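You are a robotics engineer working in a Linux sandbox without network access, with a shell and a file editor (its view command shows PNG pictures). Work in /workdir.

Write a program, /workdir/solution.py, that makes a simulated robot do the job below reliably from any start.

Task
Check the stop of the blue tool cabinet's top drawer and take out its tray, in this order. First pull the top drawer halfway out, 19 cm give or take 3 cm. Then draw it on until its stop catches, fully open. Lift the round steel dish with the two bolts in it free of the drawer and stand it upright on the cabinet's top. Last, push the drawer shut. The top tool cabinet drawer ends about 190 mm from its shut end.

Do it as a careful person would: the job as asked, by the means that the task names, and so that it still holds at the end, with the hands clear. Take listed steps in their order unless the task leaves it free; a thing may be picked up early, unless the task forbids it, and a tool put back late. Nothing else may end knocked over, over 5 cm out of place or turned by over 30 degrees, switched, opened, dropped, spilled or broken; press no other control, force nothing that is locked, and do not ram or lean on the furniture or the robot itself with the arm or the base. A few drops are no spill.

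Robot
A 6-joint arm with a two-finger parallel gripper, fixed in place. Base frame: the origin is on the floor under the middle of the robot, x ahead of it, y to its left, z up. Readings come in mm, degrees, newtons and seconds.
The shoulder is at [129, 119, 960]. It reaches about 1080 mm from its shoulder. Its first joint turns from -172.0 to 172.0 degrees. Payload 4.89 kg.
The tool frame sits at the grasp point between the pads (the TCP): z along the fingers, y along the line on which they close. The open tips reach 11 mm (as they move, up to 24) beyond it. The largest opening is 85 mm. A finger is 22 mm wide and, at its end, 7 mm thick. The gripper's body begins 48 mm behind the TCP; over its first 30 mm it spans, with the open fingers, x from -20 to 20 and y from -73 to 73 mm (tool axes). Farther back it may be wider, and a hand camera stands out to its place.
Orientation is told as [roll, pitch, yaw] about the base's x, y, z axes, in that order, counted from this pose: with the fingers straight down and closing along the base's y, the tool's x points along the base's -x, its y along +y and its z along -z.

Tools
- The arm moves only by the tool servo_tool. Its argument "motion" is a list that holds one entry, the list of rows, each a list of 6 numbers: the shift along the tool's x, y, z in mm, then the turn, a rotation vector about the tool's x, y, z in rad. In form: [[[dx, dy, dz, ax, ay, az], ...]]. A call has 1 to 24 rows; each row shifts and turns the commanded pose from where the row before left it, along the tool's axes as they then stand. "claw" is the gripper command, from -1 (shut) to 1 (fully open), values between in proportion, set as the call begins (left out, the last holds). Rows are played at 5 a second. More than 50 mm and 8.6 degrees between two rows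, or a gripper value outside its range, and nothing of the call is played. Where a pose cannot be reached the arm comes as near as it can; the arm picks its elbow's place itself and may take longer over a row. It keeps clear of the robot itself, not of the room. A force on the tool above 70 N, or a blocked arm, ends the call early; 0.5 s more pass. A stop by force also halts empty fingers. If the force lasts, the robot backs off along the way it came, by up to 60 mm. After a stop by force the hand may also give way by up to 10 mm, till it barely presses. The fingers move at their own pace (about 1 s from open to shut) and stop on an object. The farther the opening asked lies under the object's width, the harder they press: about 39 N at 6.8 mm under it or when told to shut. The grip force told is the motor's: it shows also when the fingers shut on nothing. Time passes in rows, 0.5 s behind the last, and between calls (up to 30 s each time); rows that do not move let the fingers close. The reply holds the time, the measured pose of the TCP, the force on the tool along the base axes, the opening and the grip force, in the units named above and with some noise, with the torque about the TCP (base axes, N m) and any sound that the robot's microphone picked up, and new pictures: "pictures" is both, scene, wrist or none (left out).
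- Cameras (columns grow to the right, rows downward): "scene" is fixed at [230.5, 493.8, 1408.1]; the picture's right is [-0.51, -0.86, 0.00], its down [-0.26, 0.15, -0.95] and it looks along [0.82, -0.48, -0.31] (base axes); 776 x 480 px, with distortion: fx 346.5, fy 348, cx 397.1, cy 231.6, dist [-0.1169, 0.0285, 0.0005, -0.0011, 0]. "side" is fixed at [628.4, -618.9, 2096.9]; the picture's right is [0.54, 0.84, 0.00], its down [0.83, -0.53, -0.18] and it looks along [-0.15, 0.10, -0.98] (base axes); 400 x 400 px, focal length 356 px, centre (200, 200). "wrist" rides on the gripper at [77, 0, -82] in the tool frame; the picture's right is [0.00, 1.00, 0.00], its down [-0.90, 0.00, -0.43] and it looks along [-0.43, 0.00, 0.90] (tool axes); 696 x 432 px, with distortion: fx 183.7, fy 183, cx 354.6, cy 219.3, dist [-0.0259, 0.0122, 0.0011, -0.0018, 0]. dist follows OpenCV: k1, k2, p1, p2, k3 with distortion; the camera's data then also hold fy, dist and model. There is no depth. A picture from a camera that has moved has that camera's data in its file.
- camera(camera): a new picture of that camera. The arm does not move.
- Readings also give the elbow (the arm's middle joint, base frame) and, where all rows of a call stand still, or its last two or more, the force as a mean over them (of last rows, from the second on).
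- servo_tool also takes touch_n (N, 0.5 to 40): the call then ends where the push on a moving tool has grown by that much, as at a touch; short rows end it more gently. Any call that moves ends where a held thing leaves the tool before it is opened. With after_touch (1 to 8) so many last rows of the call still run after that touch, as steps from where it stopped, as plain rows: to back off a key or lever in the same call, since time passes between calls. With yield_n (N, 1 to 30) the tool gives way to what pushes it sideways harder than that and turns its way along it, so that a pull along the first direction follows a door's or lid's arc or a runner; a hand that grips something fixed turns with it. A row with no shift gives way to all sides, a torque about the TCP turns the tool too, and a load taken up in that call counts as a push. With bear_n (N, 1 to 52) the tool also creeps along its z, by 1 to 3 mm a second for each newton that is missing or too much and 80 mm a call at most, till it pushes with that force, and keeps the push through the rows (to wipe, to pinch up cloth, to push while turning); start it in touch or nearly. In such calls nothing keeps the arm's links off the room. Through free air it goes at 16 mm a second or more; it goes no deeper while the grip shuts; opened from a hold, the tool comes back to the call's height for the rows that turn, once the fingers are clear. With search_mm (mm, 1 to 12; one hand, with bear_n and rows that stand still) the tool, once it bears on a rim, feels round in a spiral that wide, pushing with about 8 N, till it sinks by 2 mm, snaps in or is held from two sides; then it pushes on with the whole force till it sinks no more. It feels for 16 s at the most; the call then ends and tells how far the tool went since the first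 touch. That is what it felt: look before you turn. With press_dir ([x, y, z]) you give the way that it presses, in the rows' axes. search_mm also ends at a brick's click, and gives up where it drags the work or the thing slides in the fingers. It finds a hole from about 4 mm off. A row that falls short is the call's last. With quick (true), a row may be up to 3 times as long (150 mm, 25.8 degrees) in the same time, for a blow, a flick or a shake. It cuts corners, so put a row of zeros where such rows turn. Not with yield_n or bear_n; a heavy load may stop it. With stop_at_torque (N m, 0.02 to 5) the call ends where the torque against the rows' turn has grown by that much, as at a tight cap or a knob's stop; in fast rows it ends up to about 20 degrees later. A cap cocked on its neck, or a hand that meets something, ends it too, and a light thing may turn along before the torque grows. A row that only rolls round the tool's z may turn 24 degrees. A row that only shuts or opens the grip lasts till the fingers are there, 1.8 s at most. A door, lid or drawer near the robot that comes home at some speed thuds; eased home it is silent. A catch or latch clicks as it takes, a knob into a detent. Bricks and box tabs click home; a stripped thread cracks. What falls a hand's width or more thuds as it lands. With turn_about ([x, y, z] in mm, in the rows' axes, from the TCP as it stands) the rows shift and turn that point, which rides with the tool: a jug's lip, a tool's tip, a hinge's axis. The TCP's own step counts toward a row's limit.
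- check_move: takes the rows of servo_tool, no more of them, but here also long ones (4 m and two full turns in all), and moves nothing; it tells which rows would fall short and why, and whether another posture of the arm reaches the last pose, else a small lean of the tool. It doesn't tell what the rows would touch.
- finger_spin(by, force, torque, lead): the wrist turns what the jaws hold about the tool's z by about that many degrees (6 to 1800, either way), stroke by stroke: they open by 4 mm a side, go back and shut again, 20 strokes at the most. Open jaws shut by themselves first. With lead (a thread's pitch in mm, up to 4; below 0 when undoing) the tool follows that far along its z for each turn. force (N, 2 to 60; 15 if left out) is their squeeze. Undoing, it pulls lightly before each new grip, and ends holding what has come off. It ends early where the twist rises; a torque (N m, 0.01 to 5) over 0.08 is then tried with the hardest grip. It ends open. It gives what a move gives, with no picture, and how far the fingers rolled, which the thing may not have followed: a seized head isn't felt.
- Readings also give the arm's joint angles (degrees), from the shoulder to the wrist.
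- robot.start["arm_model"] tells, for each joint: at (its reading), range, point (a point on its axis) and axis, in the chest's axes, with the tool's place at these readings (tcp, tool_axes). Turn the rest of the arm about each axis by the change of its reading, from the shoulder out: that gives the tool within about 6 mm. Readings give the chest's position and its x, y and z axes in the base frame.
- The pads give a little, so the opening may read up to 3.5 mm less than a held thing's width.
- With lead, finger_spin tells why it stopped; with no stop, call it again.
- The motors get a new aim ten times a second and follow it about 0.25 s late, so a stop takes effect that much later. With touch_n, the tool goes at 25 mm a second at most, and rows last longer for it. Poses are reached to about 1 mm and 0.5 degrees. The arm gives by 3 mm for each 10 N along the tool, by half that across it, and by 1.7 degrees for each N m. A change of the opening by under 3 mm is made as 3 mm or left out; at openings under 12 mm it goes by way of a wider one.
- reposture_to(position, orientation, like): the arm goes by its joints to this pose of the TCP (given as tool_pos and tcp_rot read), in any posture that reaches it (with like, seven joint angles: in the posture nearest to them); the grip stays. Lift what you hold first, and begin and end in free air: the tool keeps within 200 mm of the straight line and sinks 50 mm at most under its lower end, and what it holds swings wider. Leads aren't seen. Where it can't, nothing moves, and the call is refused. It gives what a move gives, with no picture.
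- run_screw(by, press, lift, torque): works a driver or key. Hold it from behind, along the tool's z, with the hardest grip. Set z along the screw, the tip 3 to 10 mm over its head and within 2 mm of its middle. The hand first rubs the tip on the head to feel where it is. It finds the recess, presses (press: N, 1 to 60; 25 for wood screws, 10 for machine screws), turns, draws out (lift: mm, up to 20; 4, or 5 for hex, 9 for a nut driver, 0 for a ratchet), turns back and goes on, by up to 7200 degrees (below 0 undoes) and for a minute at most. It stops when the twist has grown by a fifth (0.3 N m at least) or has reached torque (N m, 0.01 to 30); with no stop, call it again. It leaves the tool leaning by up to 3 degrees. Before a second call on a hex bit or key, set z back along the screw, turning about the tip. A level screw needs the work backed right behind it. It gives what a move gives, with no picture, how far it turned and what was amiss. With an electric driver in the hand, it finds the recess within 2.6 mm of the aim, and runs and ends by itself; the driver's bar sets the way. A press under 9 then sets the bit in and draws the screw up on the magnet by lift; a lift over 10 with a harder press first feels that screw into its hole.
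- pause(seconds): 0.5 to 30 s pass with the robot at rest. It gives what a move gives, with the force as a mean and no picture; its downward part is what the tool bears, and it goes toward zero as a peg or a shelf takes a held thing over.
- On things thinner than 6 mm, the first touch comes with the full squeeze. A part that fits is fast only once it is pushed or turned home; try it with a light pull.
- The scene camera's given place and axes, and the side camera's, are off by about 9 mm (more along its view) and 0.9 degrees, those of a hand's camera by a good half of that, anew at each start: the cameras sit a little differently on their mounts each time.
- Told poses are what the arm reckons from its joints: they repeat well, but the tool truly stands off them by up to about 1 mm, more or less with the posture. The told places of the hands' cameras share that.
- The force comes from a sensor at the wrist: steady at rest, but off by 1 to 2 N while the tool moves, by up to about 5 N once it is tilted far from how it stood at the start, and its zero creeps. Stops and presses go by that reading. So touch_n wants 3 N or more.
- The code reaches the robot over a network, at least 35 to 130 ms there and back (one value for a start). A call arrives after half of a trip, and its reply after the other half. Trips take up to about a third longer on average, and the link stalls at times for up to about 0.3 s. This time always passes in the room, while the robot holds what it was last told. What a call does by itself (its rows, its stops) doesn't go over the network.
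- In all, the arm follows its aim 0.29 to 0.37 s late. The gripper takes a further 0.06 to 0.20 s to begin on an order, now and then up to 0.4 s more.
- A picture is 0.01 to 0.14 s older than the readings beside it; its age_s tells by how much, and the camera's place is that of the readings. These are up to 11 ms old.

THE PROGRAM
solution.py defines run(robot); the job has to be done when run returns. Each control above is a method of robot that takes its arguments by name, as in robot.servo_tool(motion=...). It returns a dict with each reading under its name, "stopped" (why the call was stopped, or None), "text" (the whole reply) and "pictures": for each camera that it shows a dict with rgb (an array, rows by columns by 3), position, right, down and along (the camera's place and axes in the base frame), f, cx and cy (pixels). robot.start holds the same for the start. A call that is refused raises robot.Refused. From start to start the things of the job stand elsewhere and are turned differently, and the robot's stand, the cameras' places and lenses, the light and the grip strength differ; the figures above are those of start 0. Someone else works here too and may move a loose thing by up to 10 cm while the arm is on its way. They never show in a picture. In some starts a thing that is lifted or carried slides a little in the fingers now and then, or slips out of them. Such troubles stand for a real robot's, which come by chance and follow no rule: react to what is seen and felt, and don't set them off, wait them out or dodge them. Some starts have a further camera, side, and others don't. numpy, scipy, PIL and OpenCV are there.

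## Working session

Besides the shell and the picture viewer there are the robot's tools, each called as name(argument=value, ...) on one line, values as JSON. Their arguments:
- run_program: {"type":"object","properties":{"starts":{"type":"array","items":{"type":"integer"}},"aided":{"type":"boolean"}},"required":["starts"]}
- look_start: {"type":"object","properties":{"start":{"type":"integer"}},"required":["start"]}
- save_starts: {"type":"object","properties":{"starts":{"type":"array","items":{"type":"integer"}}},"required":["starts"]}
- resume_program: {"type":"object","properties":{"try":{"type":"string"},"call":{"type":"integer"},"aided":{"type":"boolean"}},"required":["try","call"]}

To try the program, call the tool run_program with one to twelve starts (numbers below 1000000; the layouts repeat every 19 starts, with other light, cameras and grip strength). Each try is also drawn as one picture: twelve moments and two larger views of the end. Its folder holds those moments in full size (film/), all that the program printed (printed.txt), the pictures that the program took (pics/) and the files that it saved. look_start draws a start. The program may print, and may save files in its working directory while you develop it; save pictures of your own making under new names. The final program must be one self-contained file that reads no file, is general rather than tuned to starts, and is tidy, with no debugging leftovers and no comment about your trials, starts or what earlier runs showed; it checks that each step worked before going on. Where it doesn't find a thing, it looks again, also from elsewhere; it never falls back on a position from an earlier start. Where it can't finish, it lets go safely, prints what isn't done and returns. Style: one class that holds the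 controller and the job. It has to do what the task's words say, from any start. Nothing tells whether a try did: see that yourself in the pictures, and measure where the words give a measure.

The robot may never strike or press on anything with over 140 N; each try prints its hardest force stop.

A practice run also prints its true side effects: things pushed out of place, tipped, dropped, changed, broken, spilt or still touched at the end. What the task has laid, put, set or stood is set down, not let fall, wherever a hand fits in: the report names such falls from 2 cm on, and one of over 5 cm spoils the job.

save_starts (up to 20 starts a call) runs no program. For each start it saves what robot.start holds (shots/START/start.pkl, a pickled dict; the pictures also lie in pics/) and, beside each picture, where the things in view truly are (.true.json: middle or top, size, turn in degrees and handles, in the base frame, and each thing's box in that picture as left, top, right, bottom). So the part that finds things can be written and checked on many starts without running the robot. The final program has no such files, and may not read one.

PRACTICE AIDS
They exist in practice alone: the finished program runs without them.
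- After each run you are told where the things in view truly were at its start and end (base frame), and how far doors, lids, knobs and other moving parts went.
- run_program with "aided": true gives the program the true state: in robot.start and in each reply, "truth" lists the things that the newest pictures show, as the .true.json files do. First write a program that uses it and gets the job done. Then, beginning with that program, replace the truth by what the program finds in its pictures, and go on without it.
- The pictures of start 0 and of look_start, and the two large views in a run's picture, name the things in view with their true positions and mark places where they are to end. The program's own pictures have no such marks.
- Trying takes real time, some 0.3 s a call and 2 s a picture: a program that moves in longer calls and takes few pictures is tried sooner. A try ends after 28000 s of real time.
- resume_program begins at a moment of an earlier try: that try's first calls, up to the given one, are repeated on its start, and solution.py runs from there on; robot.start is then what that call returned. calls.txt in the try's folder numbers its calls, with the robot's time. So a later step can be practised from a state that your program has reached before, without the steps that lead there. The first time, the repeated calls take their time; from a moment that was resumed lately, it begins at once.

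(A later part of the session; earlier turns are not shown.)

View /workdir/pics/m_scene.png

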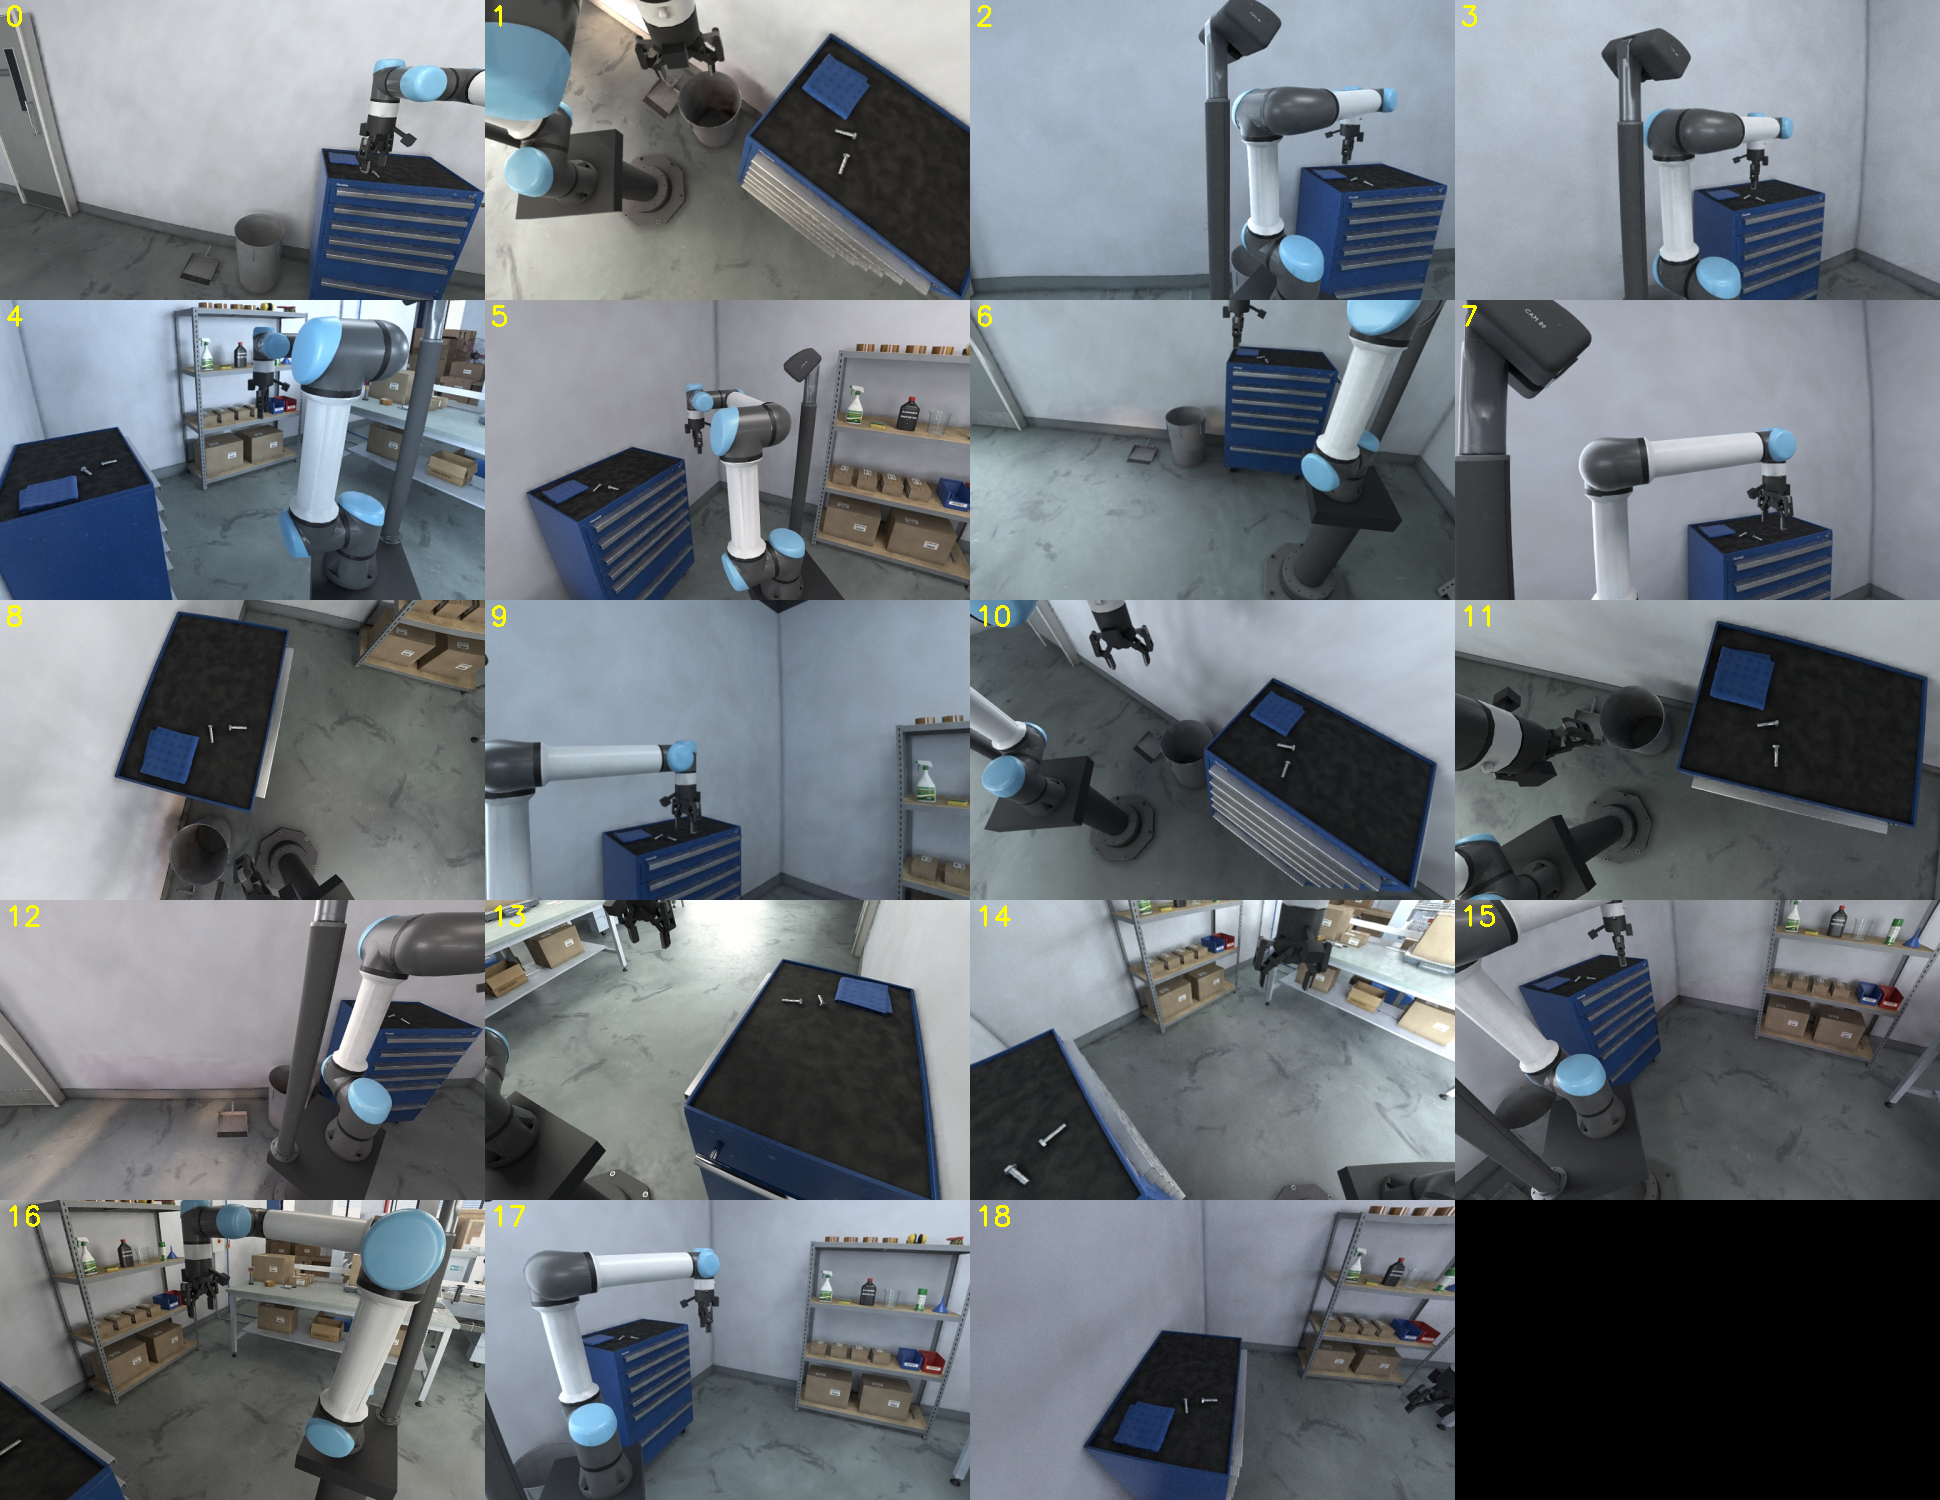

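View /workdir/pics/m_wrist.png

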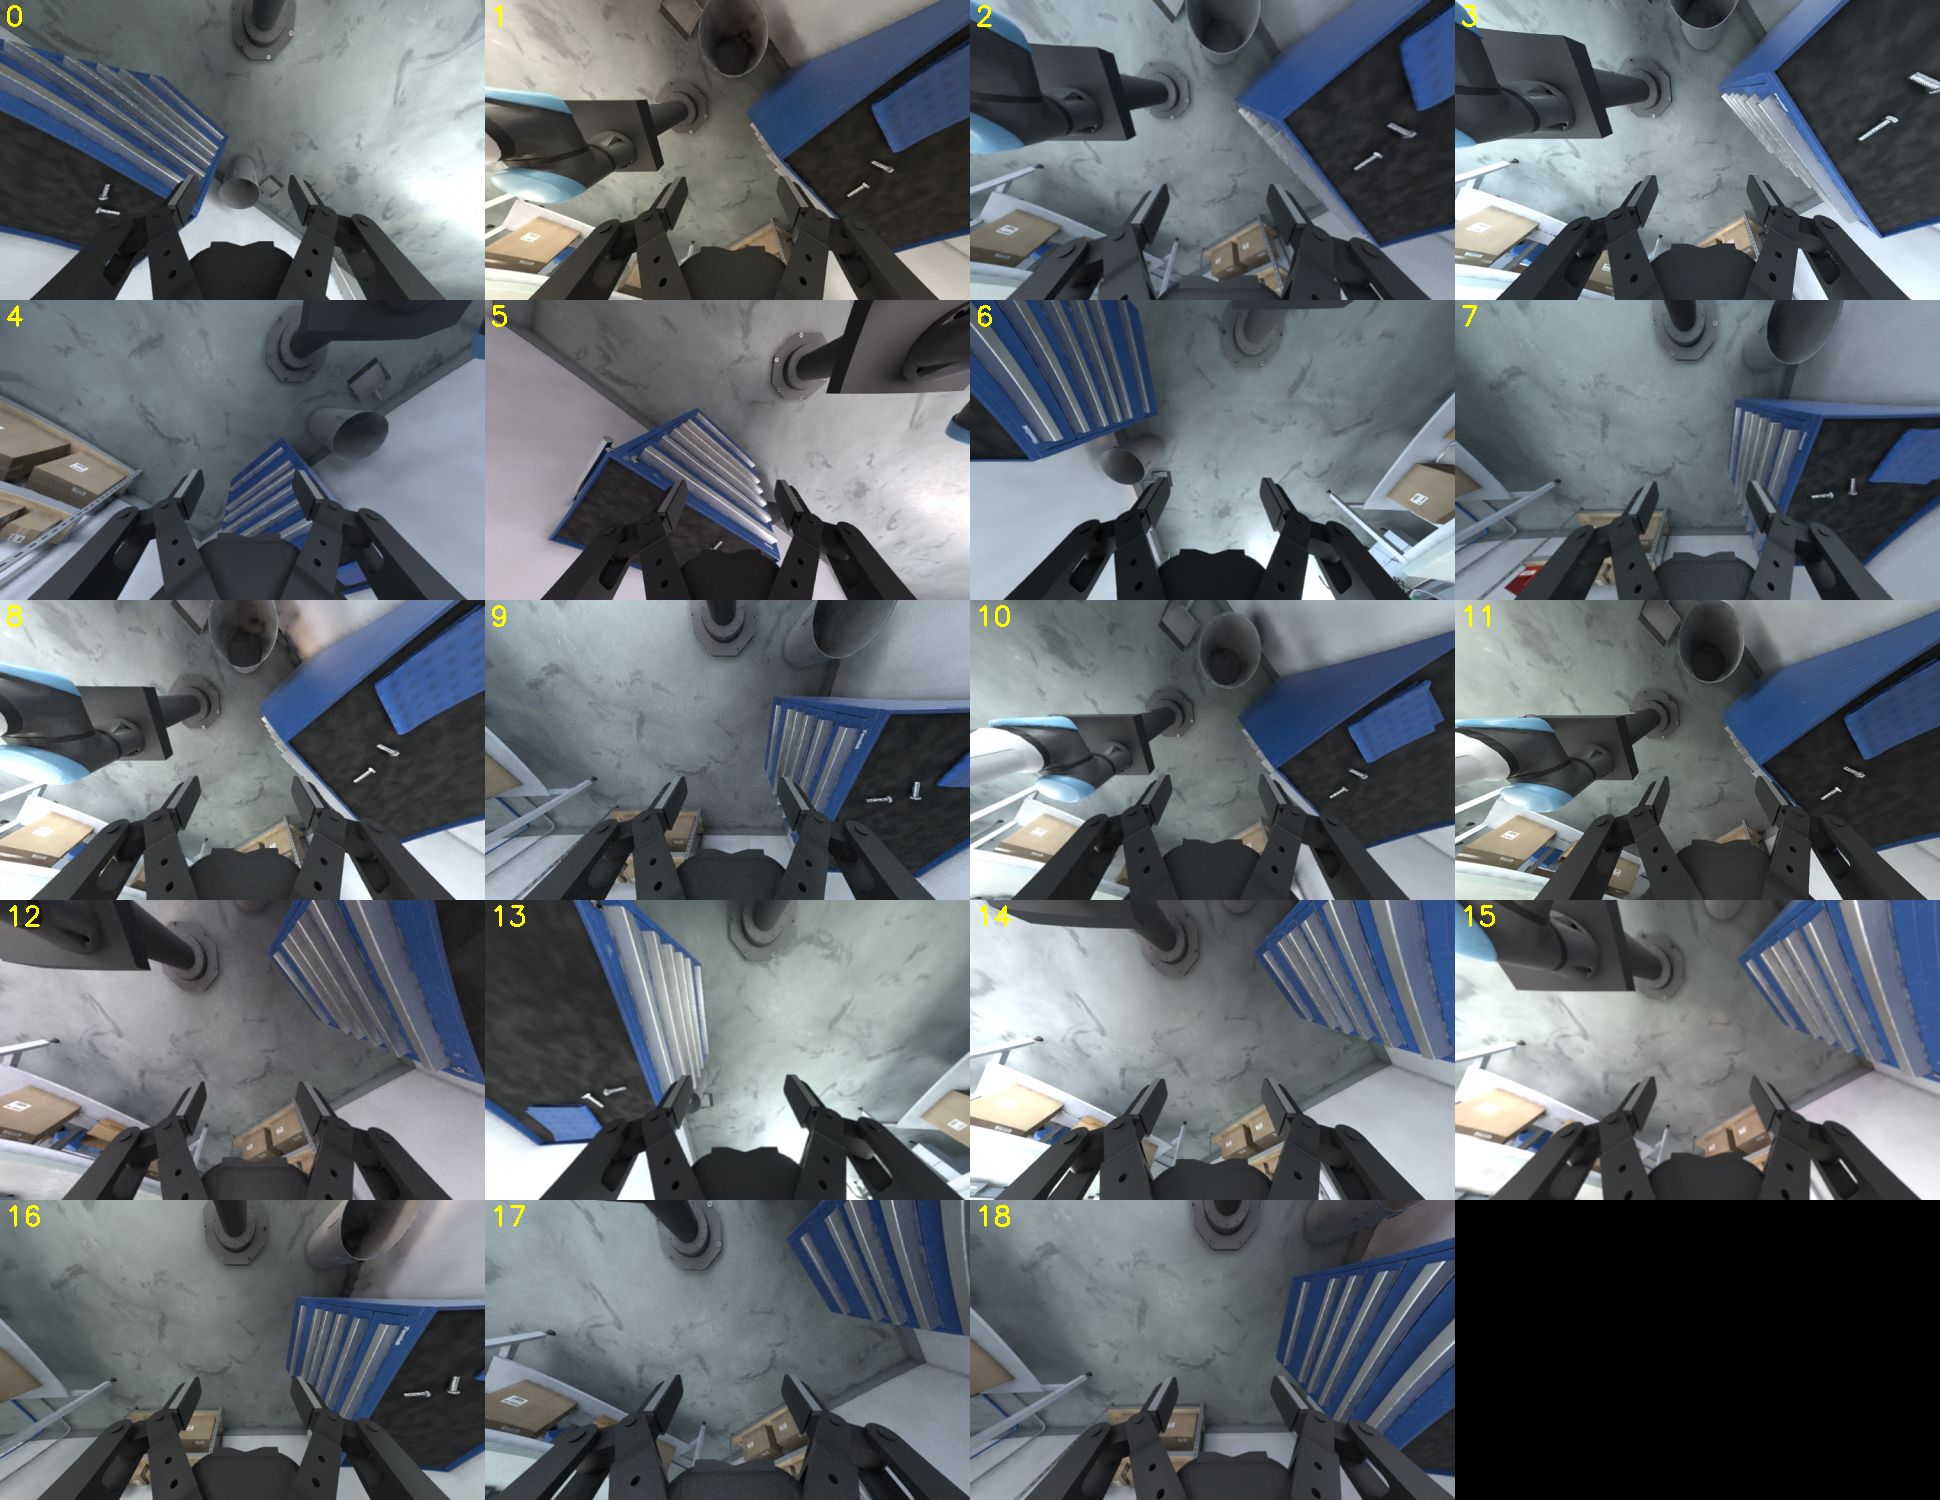

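View /workdir/pics/m_side.png

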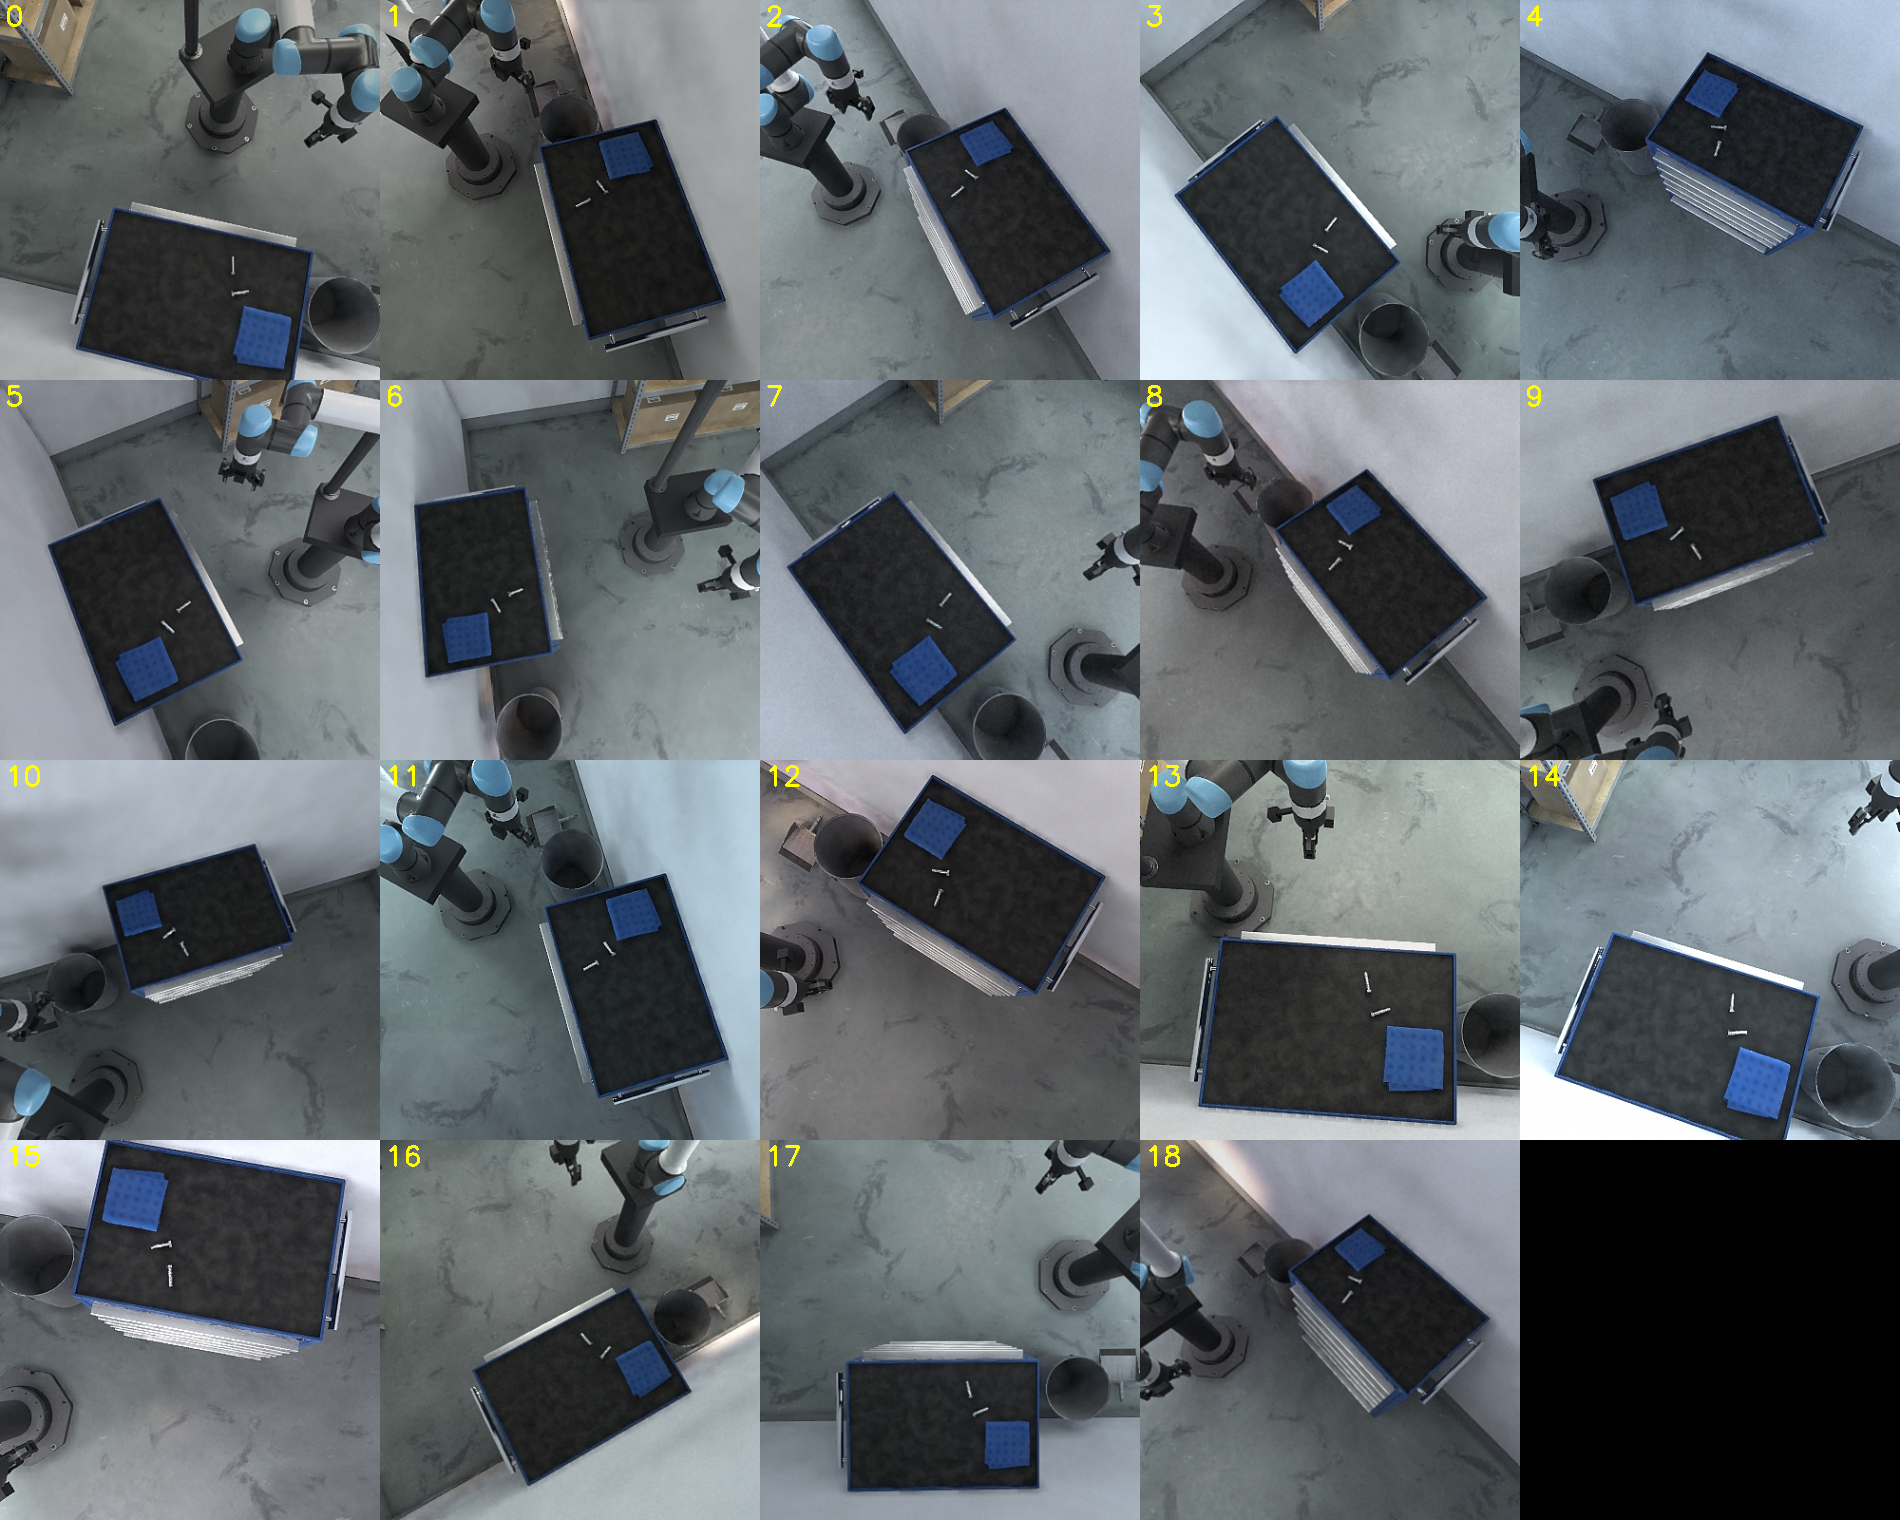

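```bash
cd /workdir; python3 -c "
import pickle, json, numpy as np, cv2
def g(i,c,x0,y0,w,h,s):
    d=pickle.load(open(f'shots/{i}/start.pkl','rb'))
    return cv2.resize(d['pictures'][c]['rgb'][y0:y0+h,x0:x0+w],None,fx=s,fy=s,interpolation=cv2.INTER_CUBIC)
a=np.hstack([g(4,'scene',200,200,150,150,5),g(15,'wrist',546,130,150,150,5)])
b=np.hstack([g(6,'wrist',40,110,150,150,5),g(0,'scene',500,270,150,150,5)])
cv2.imwrite('pics/z.png',np.vstack([a,b])[:,:,::-1])
"
```

```text
(no output)
```

View /workdir/pics/z.png

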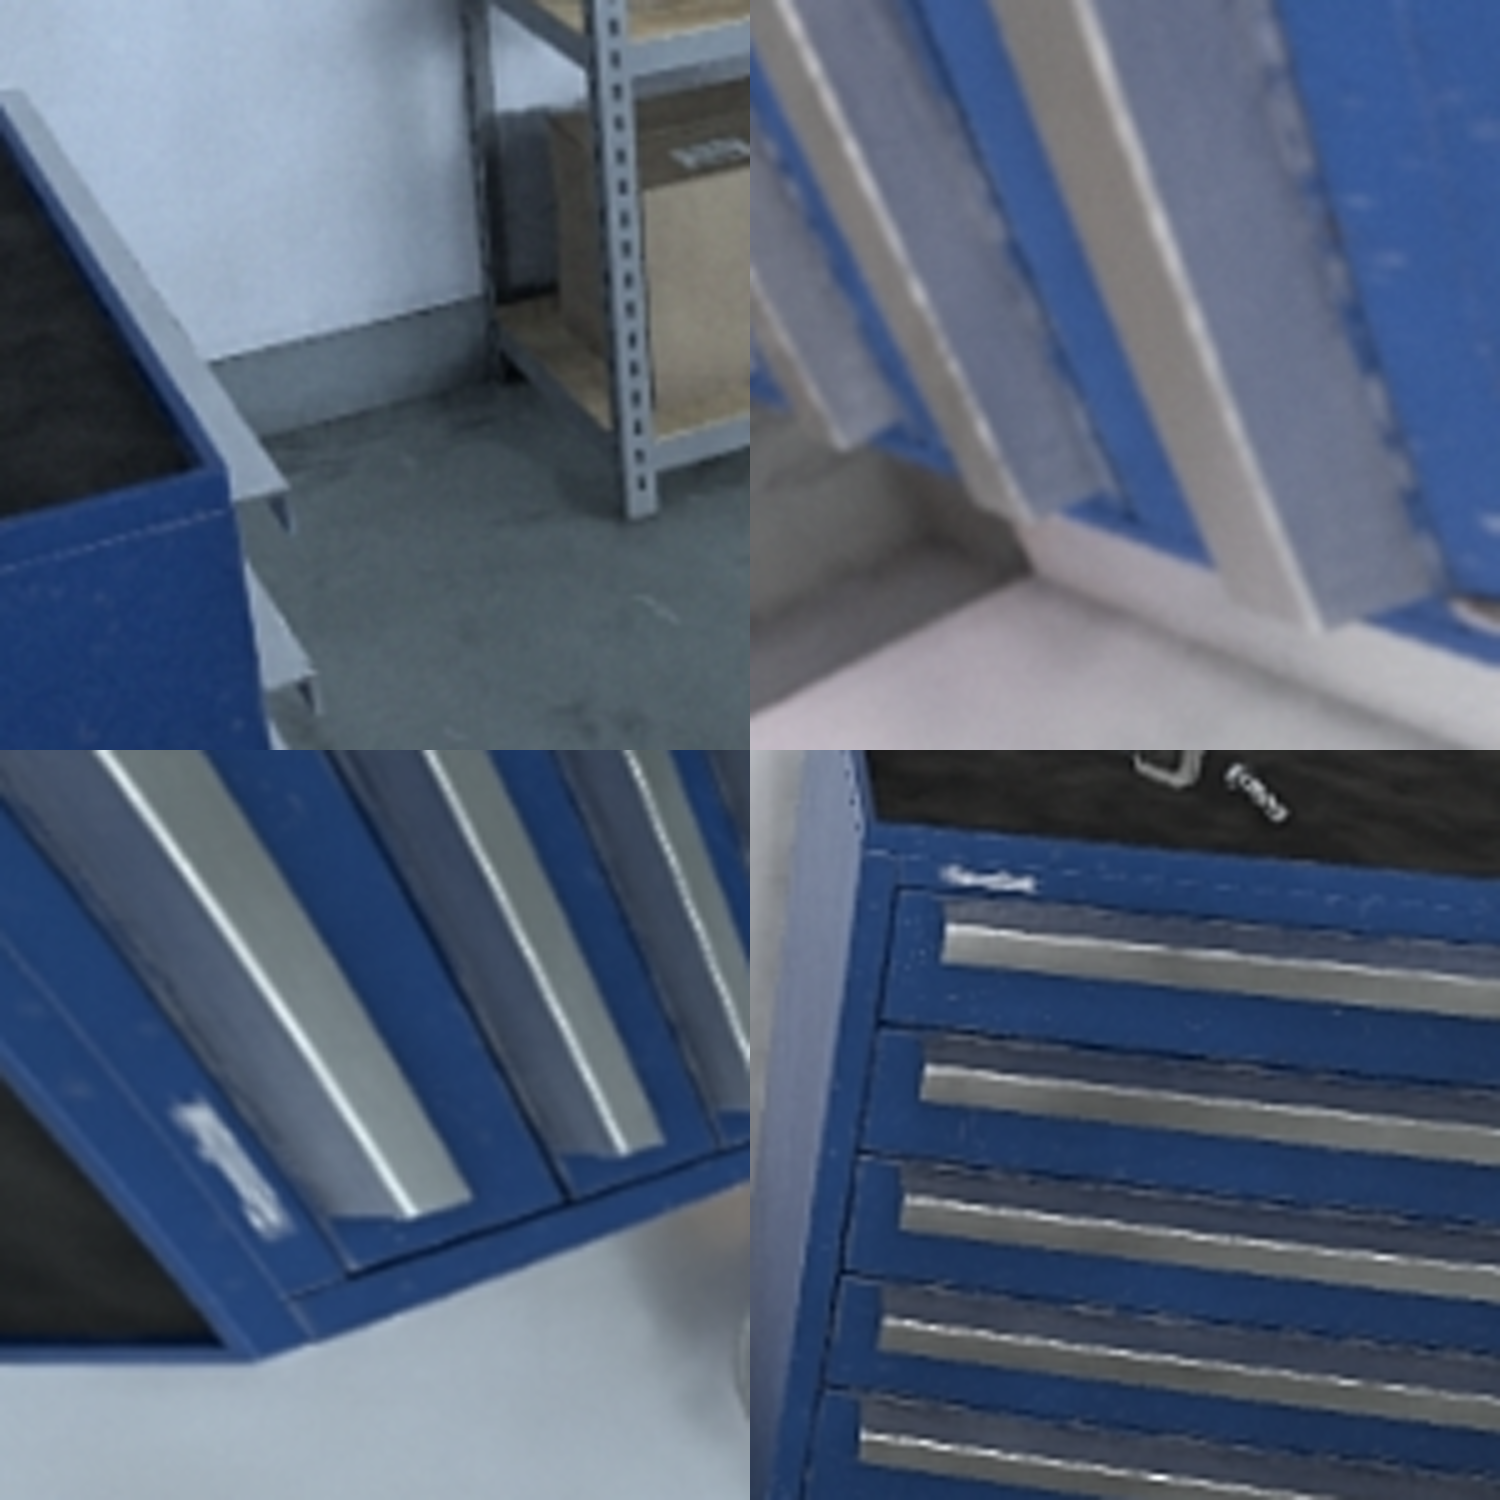

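```bash
mkdir -p /workdir/dev; cd /workdir/dev; cat > kin.py <<'EOF'
import pickle, json, numpy as np
from scipy.spatial.transform import Rotation as Rot
def load(i):
    d=pickle.load(open(f'/workdir/shots/{i}/start.pkl','rb'))
    th={}
    for c in d['pictures']:
        for t in json.load(open(f'/workdir/shots/{i}/pics/000_{c}.true.json'))['things']: th[t['name']]=t
    return d,th
class Arm:
    def __init__(s,d):
        m=d['arm_model']; s.q0=np.array(m['at']); s.rng=np.array(m['range'])
        s.P=np.array(m['point'])+d['chest position']; s.A=np.array(m['axis']); s.tcp=np.array(m['tcp'])+d['chest position']
        s.R=Rot.from_matrix(np.array(m['tool_axes']).T).as_matrix()
    def fk(s,q):
        R=np.eye(3); t=np.zeros(3); P=[];A=[]
        for i in range(7):
            P.append(R@s.P[i]+t); A.append(R@s.A[i])
            r=Rot.from_rotvec(s.A[i]*np.radians(q[i]-s.q0[i])).as_matrix()
            t=t+R@(s.P[i]-r@s.P[i]); R=R@r
        return R@s.tcp+t,R@s.R,np.array(P),np.array(A)
    def ik(s,p,R,q,n=30):
        q=np.array(q,float)
        for _ in range(n):
            pp,RR,P,A=s.fk(q)
            e=np.r_[p-pp,300*Rot.from_matrix(R@RR.T).as_rotvec()]
            if np.linalg.norm(e)<0.3: break
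            J=np.vstack([np.cross(A,pp-P).T,300*A.T])
            dq=np.degrees(J.T@np.linalg.solve(J@J.T+25*np.eye(6),e))
            dq*=min(1,15/max(abs(dq).max(),1e-9))
            q=np.clip(q+dq,s.rng[:,0],s.rng[:,1])
        return q,np.linalg.norm(e)
    def path(s,q,p,R,n=12):
        p0,R0,_,_=s.fk(q); rv=Rot.from_matrix(R@R0.T).as_rotvec(); worst=0; qs=[]
        for k in range(1,n+1):
            q,e=s.ik(p0+(p-p0)*k/n,Rot.from_rotvec(rv*k/n).as_matrix()@R0,q); worst=max(worst,e); qs.append(q)
        return q,worst,np.array(qs)
def cab(th):
    t=th['tool cabinet top']; y=np.radians(t['yaw']); 
    ex=np.array([np.cos(y),np.sin(y),0]); out=np.array([np.sin(y),-np.cos(y),0])
    return np.array(t['top']),ex,out
EOF
cat > k1.py <<'EOF'
from kin import *
np.set_printoptions(precision=0,suppress=True,linewidth=200)
for i in range(19):
    d,th=load(i); a=Arm(d); c,ex,out=cab(th)
    b=np.array([60,0,0])-c
    s=f'{i} J1 axis in cab frame: x {b@ex:.0f} out {b@out:.0f}; tcp {(a.tcp-c)@ex:.0f} {(a.tcp-c)@out:.0f}; scene cam {(d["pictures"]["scene"]["position"]-c)@ex:.0f} {(d["pictures"]["scene"]["position"]-c)@out:.0f}'
    print(s, out@np.array(th['top tool cabinet drawer']['axis']))
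EOF
python3 k1.py
```

```text
0 J1 axis in cab frame: x 7 out 976; tcp -247 542; scene cam -463 1204 1.0040916292848974
1 J1 axis in cab frame: x -707 out 660; tcp -479 258; scene cam -243 417 1.0040916292848974
2 J1 axis in cab frame: x -758 out 660; tcp -415 340; scene cam -998 1115 1.0040916292848974
3 J1 axis in cab frame: x -708 out 711; tcp -344 390; scene cam -1049 1272 1.0040916292848974
4 J1 axis in cab frame: x -808 out 625; tcp -323 656; scene cam -1144 59 1.0040916292848974
5 J1 axis in cab frame: x -93 out 975; tcp 168 460; scene cam -676 1083 1.0040916292848974
6 J1 axis in cab frame: x 190 out 1018; tcp -229 756; scene cam -152 1658 1.0
7 J1 axis in cab frame: x -790 out 618; tcp -301 507; scene cam -795 1106 1.0
8 J1 axis in cab frame: x -707 out 660; tcp -431 267; scene cam -252 193 1.0040916292848974
9 J1 axis in cab frame: x -790 out 618; tcp -294 549; scene cam -791 1259 1.0
10 J1 axis in cab frame: x -757 out 711; tcp -563 255; scene cam -62 486 1.0040916292848974
11 J1 axis in cab frame: x -708 out 711; tcp -511 259; scene cam -256 242 1.0040916292848974
12 J1 axis in cab frame: x -708 out 711; tcp -201 559; scene cam -1068 1046 1.0040916292848974
13 J1 axis in cab frame: x 540 out 668; tcp 81 457; scene cam 542 22 1.0
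14 J1 axis in cab frame: x -808 out 660; tcp -293 668; scene cam -455 306 1.0040916292848974
15 J1 axis in cab frame: x -708 out 760; tcp -317 621; scene cam -939 1223 1.0040916292848974
16 J1 axis in cab frame: x -740 out 718; tcp -287 640; scene cam -745 78 1.0
17 J1 axis in cab frame: x -807 out 711; tcp -317 779; scene cam -1142 1278 1.0040916292848974
18 J1 axis in cab frame: x -690 out 718; tcp -160 781; scene cam -520 216 1.0
```

```bash
cd /workdir/dev; cat > lib.py <<'EOF'
import numpy as np, cv2, pickle
from scipy.spatial.transform import Rotation as Rot
np.set_printoptions(precision=1,suppress=True,linewidth=200)
R0=np.diag([-1.,1,-1])
def axes(z,y):
    z=np.array(z,float); z/=np.linalg.norm(z); y=np.array(y,float); y-=z*(y@z); y/=np.linalg.norm(y)
    return np.column_stack([np.cross(y,z),y,z])
class B:
    def __init__(s,robot):
        s.r=robot; s.take(robot.start); s.n=0
    def setcab(s,top,yaw):
        s.C=Rot.from_euler('z',yaw,degrees=True).as_matrix(); s.c=np.array([top[0],top[1],0.])
    def take(s,r):
        s.last=r; s.p=np.array(r['tool_pos']); s.R=Rot.from_euler('xyz',r['tcp_rot'],degrees=True).as_matrix()@R0
        return r
    def rows(s,p,R,step=45,ang=8):
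        rv=Rot.from_matrix(s.R.T@R).as_rotvec()
        n=max(1,int(np.ceil(max(np.linalg.norm(p-s.p)/step,np.degrees(np.linalg.norm(rv))/ang))))
        return [list(map(float,np.r_[(s.R@Rot.from_rotvec(rv*k/n).as_matrix()).T@(p-s.p)/n,rv/n])) for k in range(n)]
    def go(s,p,R=None,step=45,ang=8,tag='',**kw):
        p=s.c+s.C@np.array(p,float); R=s.R if R is None else s.C@R
        while True:
            rows=s.rows(p,R,step,ang)
            r=s.take(s.r.servo_tool(motion=[rows[:24]],**kw)); s.show(tag)
            if len(rows)<=24 or r['stopped']: return r
    def still(s,n=3,tag='',**kw):
        r=s.take(s.r.servo_tool(motion=[[[0]*6]*n],**kw)); s.show(tag); return r
    def loc(s): return s.C.T@(s.p-s.c)
    def show(s,tag=''):
        r=s.last
        print(tag,'t',r['clock'],'p',s.loc(),'z',(s.C.T@s.R[:,2])*100,'F',s.C.T@np.array(r['ft_force']),'T',s.C.T@np.array(r['wrist_torque']),'w',r['grip_width'],r['finger_force'],'q',r['joint angles'],'stop',r['stopped'], {k:v for k,v in r.items() if 'sound' in k or 'hear' in k})
    def pic(s,name,cam='wrist'):
        r=s.r.camera(camera=cam); P=dict(r['pictures'][cam]); P['truth']=r.get('truth'); P['c']=s.c; P['C']=s.C; P['tp']=s.p; P['tR']=s.R
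        pickle.dump(P,open(name+'.pkl','wb'))
        if r.get('truth'): print(name,[{k:v for k,v in t.items() if k!='box'} for t in r['truth']])
        return r
def truth_cab(b):
    T=b.r.start['truth']
    T=T if isinstance(T,list) else T['things']
    t=[t for t in T if t['name']=='tool cabinet top'][0]
    b.setcab(t['top'],t['yaw'])
EOF
cat > e1.py <<'EOF'
def run(robot):
    b=B(robot); print(robot.start['truth']); truth_cab(b)
    D=axes([0,0,-1],[-1,0,0])
    print(D)
    b.go([-100,-350,1300],D,tag='over'); print(b.last['text']); b.pic('over')
    b.go([-200,-300,1050],D,tag='near'); b.pic('near')
    S=axes([1,0,-0.5],[0,1,0])
    b.go([-420,-330,1050],axes([0,0,-1],[0,1,0]),tag='side0')
    b.go([-380,-300,900],S,tag='side'); b.pic('side1')
    b.go([-345,-310,870],axes([1,0,-0.1],[0,1,0]),tag='side'); b.pic('side2')
    b.go([-370,-310,840],axes([1,0,-0.1],[0,1,0]),tag='side'); 
    b.go([-370,-262,840],axes([1,0,-0.1],[0,1,0]),tag='side'); b.pic('side3')
EOF
cat lib.py e1.py > ../solution.py
```

```text
(no output)
```

run_program(starts=[7], aided=true)

```text
start 7: the program ran to its end; ended at 15 s after 12 calls; force stops 0; side effects: none; picture: runs/002_start7/film.png
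truly, at the start (base frame, mm): top tool cabinet drawer middle [850.0, 519.0, 872.0], slid to 0.0 (shut 0.0, open 375.0); tool cabinet top top [850.0, 618.0, 960.0], turned 0.0 degrees
truly, at the end (base frame, mm): top tool cabinet drawer middle [850.0, 519.0, 872.0], slid to 0.0 (shut 0.0, open 375.0); tool cabinet top top [850.0, 618.0, 960.0], turned 0.0 degrees; bolt middle [760.0, 490.0, 969.0], turned -79.0 degrees; bolt middle [720.0, 570.0, 969.0], turned -160.0 degrees; folded cleaning cloth middle [625.0, 690.0, 970.0], turned 180.0 degrees; second tool cabinet drawer middle [850.0, 519.0, 779.0], slid to 0.0 (shut 0.0, open 375.0); third tool cabinet drawer middle [850.0, 519.0, 685.0], slid to 0.0 (shut 0.0, open 375.0)
truly, parts that move: top tool cabinet drawer slides from 0 (shut) to 375 (open) mm: 0 at the start, 0 to 0 on the way, 0 at the end; second tool cabinet drawer slides from 0 (shut) to 375 (open) mm: 0 at the start, 0 to 0 on the way, 0 at the end; third tool cabinet drawer slides from 0 (shut) to 375 (open) mm: 0 at the start, 0 to 0 on the way, 0 at the end
et drawer', 'centre': [850.0, 519.0, 872.0], 'handles': [[850.0, 356.0, 912.0]], 'moves': 'slides', 'axis': [0.0, -1.0, 0.0], 'now': 0.0, 'shut_open': [0.0, 375.0]}, {'name': 'tool cabinet top', 'top': [850.0, 618.0, 960.0], 'size': [656.0, 436.0], 'yaw': 0.0}, {'name': 'bolt', 'centre': [760.0, 490.0, 969.0], 'size': [58.0, 20.0, 17.0], 'yaw': -79.0, 'tilt': 0, 'foot_top_z': [960.0, 977.0]}, {'name': 'bolt', 'centre': [720.0, 570.0, 969.0], 'size': [58.0, 20.0, 17.0], 'yaw': -160.0, 'tilt': 0, 'foot_top_z': [960.0, 977.0]}, {'name': 'folded cleaning cloth', 'centre': [625.0, 690.0, 970.0], 'size': [161.0, 168.0, 20.0], 'yaw': 180.0, 'tilt': 0, 'foot_top_z': [960.0, 980.0]},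 {'name': 'second tool cabinet drawer', 'centre': [850.0, 519.0, 779.0], 'handles': [[850.0, 356.0, 819.0]], 'moves': 'slides', 'axis': [0.0, -1.0, 0.0], 'now': 0.0, 'shut_open': [0.0, 375.0]}, {'name': 'third tool cabinet drawer', 'centre': [850.0, 519.0, 685.0], 'handles': [[850.0, 356.0, 725.0]], 'moves': 'slides', 'axis': [0.0, -1.0, 0.0], 'now': 0.0, 'shut_open': [0.0, 375.0]}]
side t 13.5 p [-370.4 -310.1  839.4] z [99.6  0.3 -9.4] F [ 3.2  0.7 -1.9] T [-0.  -0.1 -0.1] w 85.2 0.0 q [37.7, 63.5, 0.0, 125.7, 272.4, 127.4, 4.0] stop None {}
side t 14.8 p [-369.5 -261.4  839.8] z [ 99.5  -0.9 -10.3] F [ 2.4 -0.3 -2.3] T [ 0.  -0.2  0. ] w 85.2 0.1 q [43.9, 62.3, 0.0, 119.5, 263.6, 134.1, 5.8] stop None {}
side3 [{'name': 'top tool cabinet drawer', 'centre': [850.0, 519.0, 872.0], 'handles': [[850.0, 356.0, 912.0]], 'moves': 'slides', 'axis': [0.0, -1.0, 0.0], 'now': 0.0, 'shut_open': [0.0, 375.0]}, {'name': 'tool cabinet top', 'top': [850.0, 618.0, 960.0], 'size': [656.0, 436.0], 'yaw': 0.0}, {'name': 'bolt', 'centre': [760.0, 490.0, 969.0], 'size': [58.0, 20.0, 17.0], 'yaw': -79.0, 'tilt': 0, 'foot_top_z': [960.0, 977.0]}, {'name': 'bolt', 'centre': [720.0, 570.0, 969.0], 'size': [58.0, 20.0, 17.0], 'yaw': -160.0, 'tilt': 0, 'foot_top_z': [960.0, 977.0]}, {'name': 'folded cleaning cloth', 'centre': [625.0, 690.0, 970.0], 'size': [161.0, 168.0, 20.0], 'yaw': 180.0, 'tilt': 0, 'foot_top_z': [960.0, 980.0]}, {'name': 'second tool cabinet drawer', 'centre': [850.0, 519.0, 779.0], 'handles': [[850.0, 356.0, 819.0]], 'moves': 'slides', 'axis': [0.0, -1.0, 0.0], 'now': 0.0, 'shut_open': [0.0, 375.0]}, {'name': 'third tool cabinet drawer', 'centre': [850.0, 519.0, 685.0], 'handles': [[850.0, 356.0, 725.0]], 'moves': 'slides', 'axis': [0.0, -1.0, 0.0], 'now': 0.0, 'shut_open':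 [0.0, 375.0]}]
```

```bash
cd /workdir; ls -R runs/002_start7 | head -60; cat runs/002_start7/calls.txt; grep -v "^[a-z0-9]* \[{" runs/002_start7/printed.txt | cut -c1-300
```

```text
runs/002_start7:
calls.txt
film
film.png
near.pkl
over.pkl
pics
printed.txt
side1.pkl
side2.pkl
side3.pkl
solution.py

runs/002_start7/film:
00_0s.png
01_0s.png
02_5s.png
03_5s.png
04_5s.png
05_5s.png
06_11s.png
07_11s.png
08_11s.png
09_11s.png
10_15s.png
11_15s.png

runs/002_start7/pics:
000_scene.json
000_scene.png
000_side.json
000_side.png
000_wrist.json
000_wrist.png
002_wrist.json
002_wrist.png
005_wrist.json
005_wrist.png
009_wrist.json
009_wrist.png
011_wrist.json
011_wrist.png
014_wrist.json
014_wrist.png
1 2.9 s servo_tool
2 3.1 s camera
3 5.2 s servo_tool
4 5.3 s camera
5 8.5 s servo_tool
6 10.9 s servo_tool
7 11.1 s camera
8 12.4 s servo_tool
9 12.6 s camera
10 13.5 s servo_tool
11 14.8 s servo_tool
12 14.9 s camera
[{'name': 'top tool cabinet drawer', 'centre': [850.0, 519.0, 872.0], 'handles': [[850.0, 356.0, 912.0]], 'moves': 'slides', 'axis': [0.0, -1.0, 0.0], 'now': 0.0, 'shut_open': [0.0, 375.0]}, {'name': 'tool cabinet top', 'top': [850.0, 618.0, 960.0], 'size': [656.0, 436.0], 'yaw': 0.0}]
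[[-0. -1.  0.]
 [-1.  0.  0.]
 [-0.  0. -1.]]
over t 2.9 p [-128.7 -371.9 1282. ] z [   0.8    0.4 -100. ] F [ 0.2  0.1 -0.1] T [-0.  0.  0.] w 85.2 0.0 q [9.4, 44.1, 0.0, 4.8, 49.3, 89.9, -67.9] stop None {}
clock: 2.9
tool_pos: [721.3, 246.1, 1282.0]
tcp_rot: [-0.4, -0.3, 77.3]
ft_force: [0.2, 0.1, -0.1]
wrist_torque: [-0.01, 0.04, 0.0]
grip_width: 85.2
finger_force: 0.0
joint angles: [9.4, 44.1, 0.0, 4.8, 49.3, 89.9, -67.9]
elbow: [351.2, 54.9, 1264.9]
out of reach, approached as far as the arm can: row 11 (row 11: joint 3 at its end (1 is at the shoulder); short by 17.0 mm and 5.0 degrees)
joints allow a turn about the tool's z of: [240.0, -100.0]
chest position: [0.2, -0.0, 959.9]
chest axes: [[1.0, 0.0, -0.0001], [0.0, 1.0, 0.0], [0.0001, 0.0, 1.0]]
near t 5.2 p [-201.6 -301.1 1050.1] z [  -0.3   -0.5 -100. ] F [ 0.3 -0.1  0.3] T [0.  0.1 0. ] w 85.2 0.0 q [16.8, 23.3, 0.0, 75.2, 98.2, 90.2, -73.4] stop None {}
side0 t 8.5 p [-420.2 -329.1 1049.9] z [   0.5    0.3 -100. ] F [ 0.9 -0.2 -0.1] T [0.  0.1 0. ] w 85.2 0.0 q [21.3, -4.4, 0.0, 108.0, 103.9, 89.9, 21.3] stop None {}
side t 10.9 p [-380.7 -300.5  900. ] z [ 88.9  -0.1 -45.9] F [ 1.5 -0.4 -1.1] T [0.  0.  0.1] w 85.2 0.0 q [37.5, 33.5, 0.0, 137.9, 228.3, 122.9, 19.5] stop None {}
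side t 12.4 p [-344.9 -310.2  870.5] z [99.5  0.2 -9.8] F [ 3.4  0.3 -1.8] T [-0.  -0.1 -0. ] w 85.2 0.0 q [35.1, 57.9, 0.0, 126.2, 267.3, 124.9, 3.8] stop None {}
side t 13.5 p [-370.4 -310.1  839.4] z [99.6  0.3 -9.4] F [ 3.2  0.7 -1.9] T [-0.  -0.1 -0.1] w 85.2 0.0 q [37.7, 63.5, 0.0, 125.7, 272.4, 127.4, 4.0] stop None {}
side t 14.8 p [-369.5 -261.4  839.8] z [ 99.5  -0.9 -10.3] F [ 2.4 -0.3 -2.3] T [ 0.  -0.2  0. ] w 85.2 0.1 q [43.9, 62.3, 0.0, 119.5, 263.6, 134.1, 5.8] stop None {}
```

View /workdir/runs/002_start7/film.png

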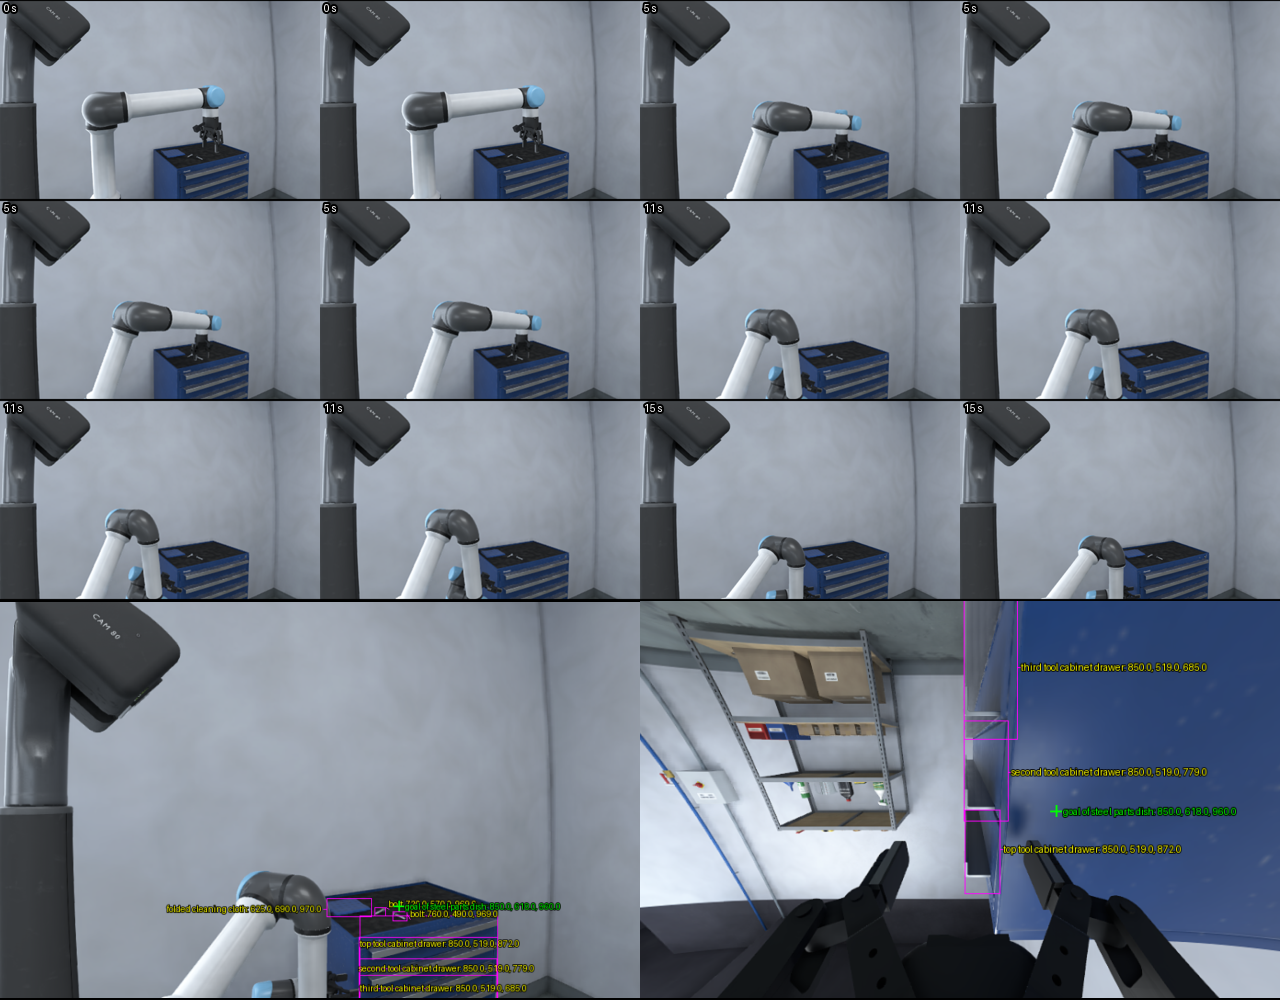

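```bash
cd /workdir; python3 -c "
import pickle, cv2, numpy as np
L=[pickle.load(open(f'runs/002_start7/{n}.pkl','rb'))['rgb'] for n in ('over','near','side1','side2')]
cv2.imwrite('pics/z.png',np.vstack([np.hstack(L[:2]),np.hstack(L[2:])])[:,:,::-1])
P=pickle.load(open(f'runs/002_start7/side3.pkl','rb'))
cv2.imwrite('pics/z2.png',cv2.resize(P['rgb'][90:330,320:440],None,fx=5,fy=5,interpolation=cv2.INTER_CUBIC)[:,:,::-1])
"
```

```text
(no output)
```

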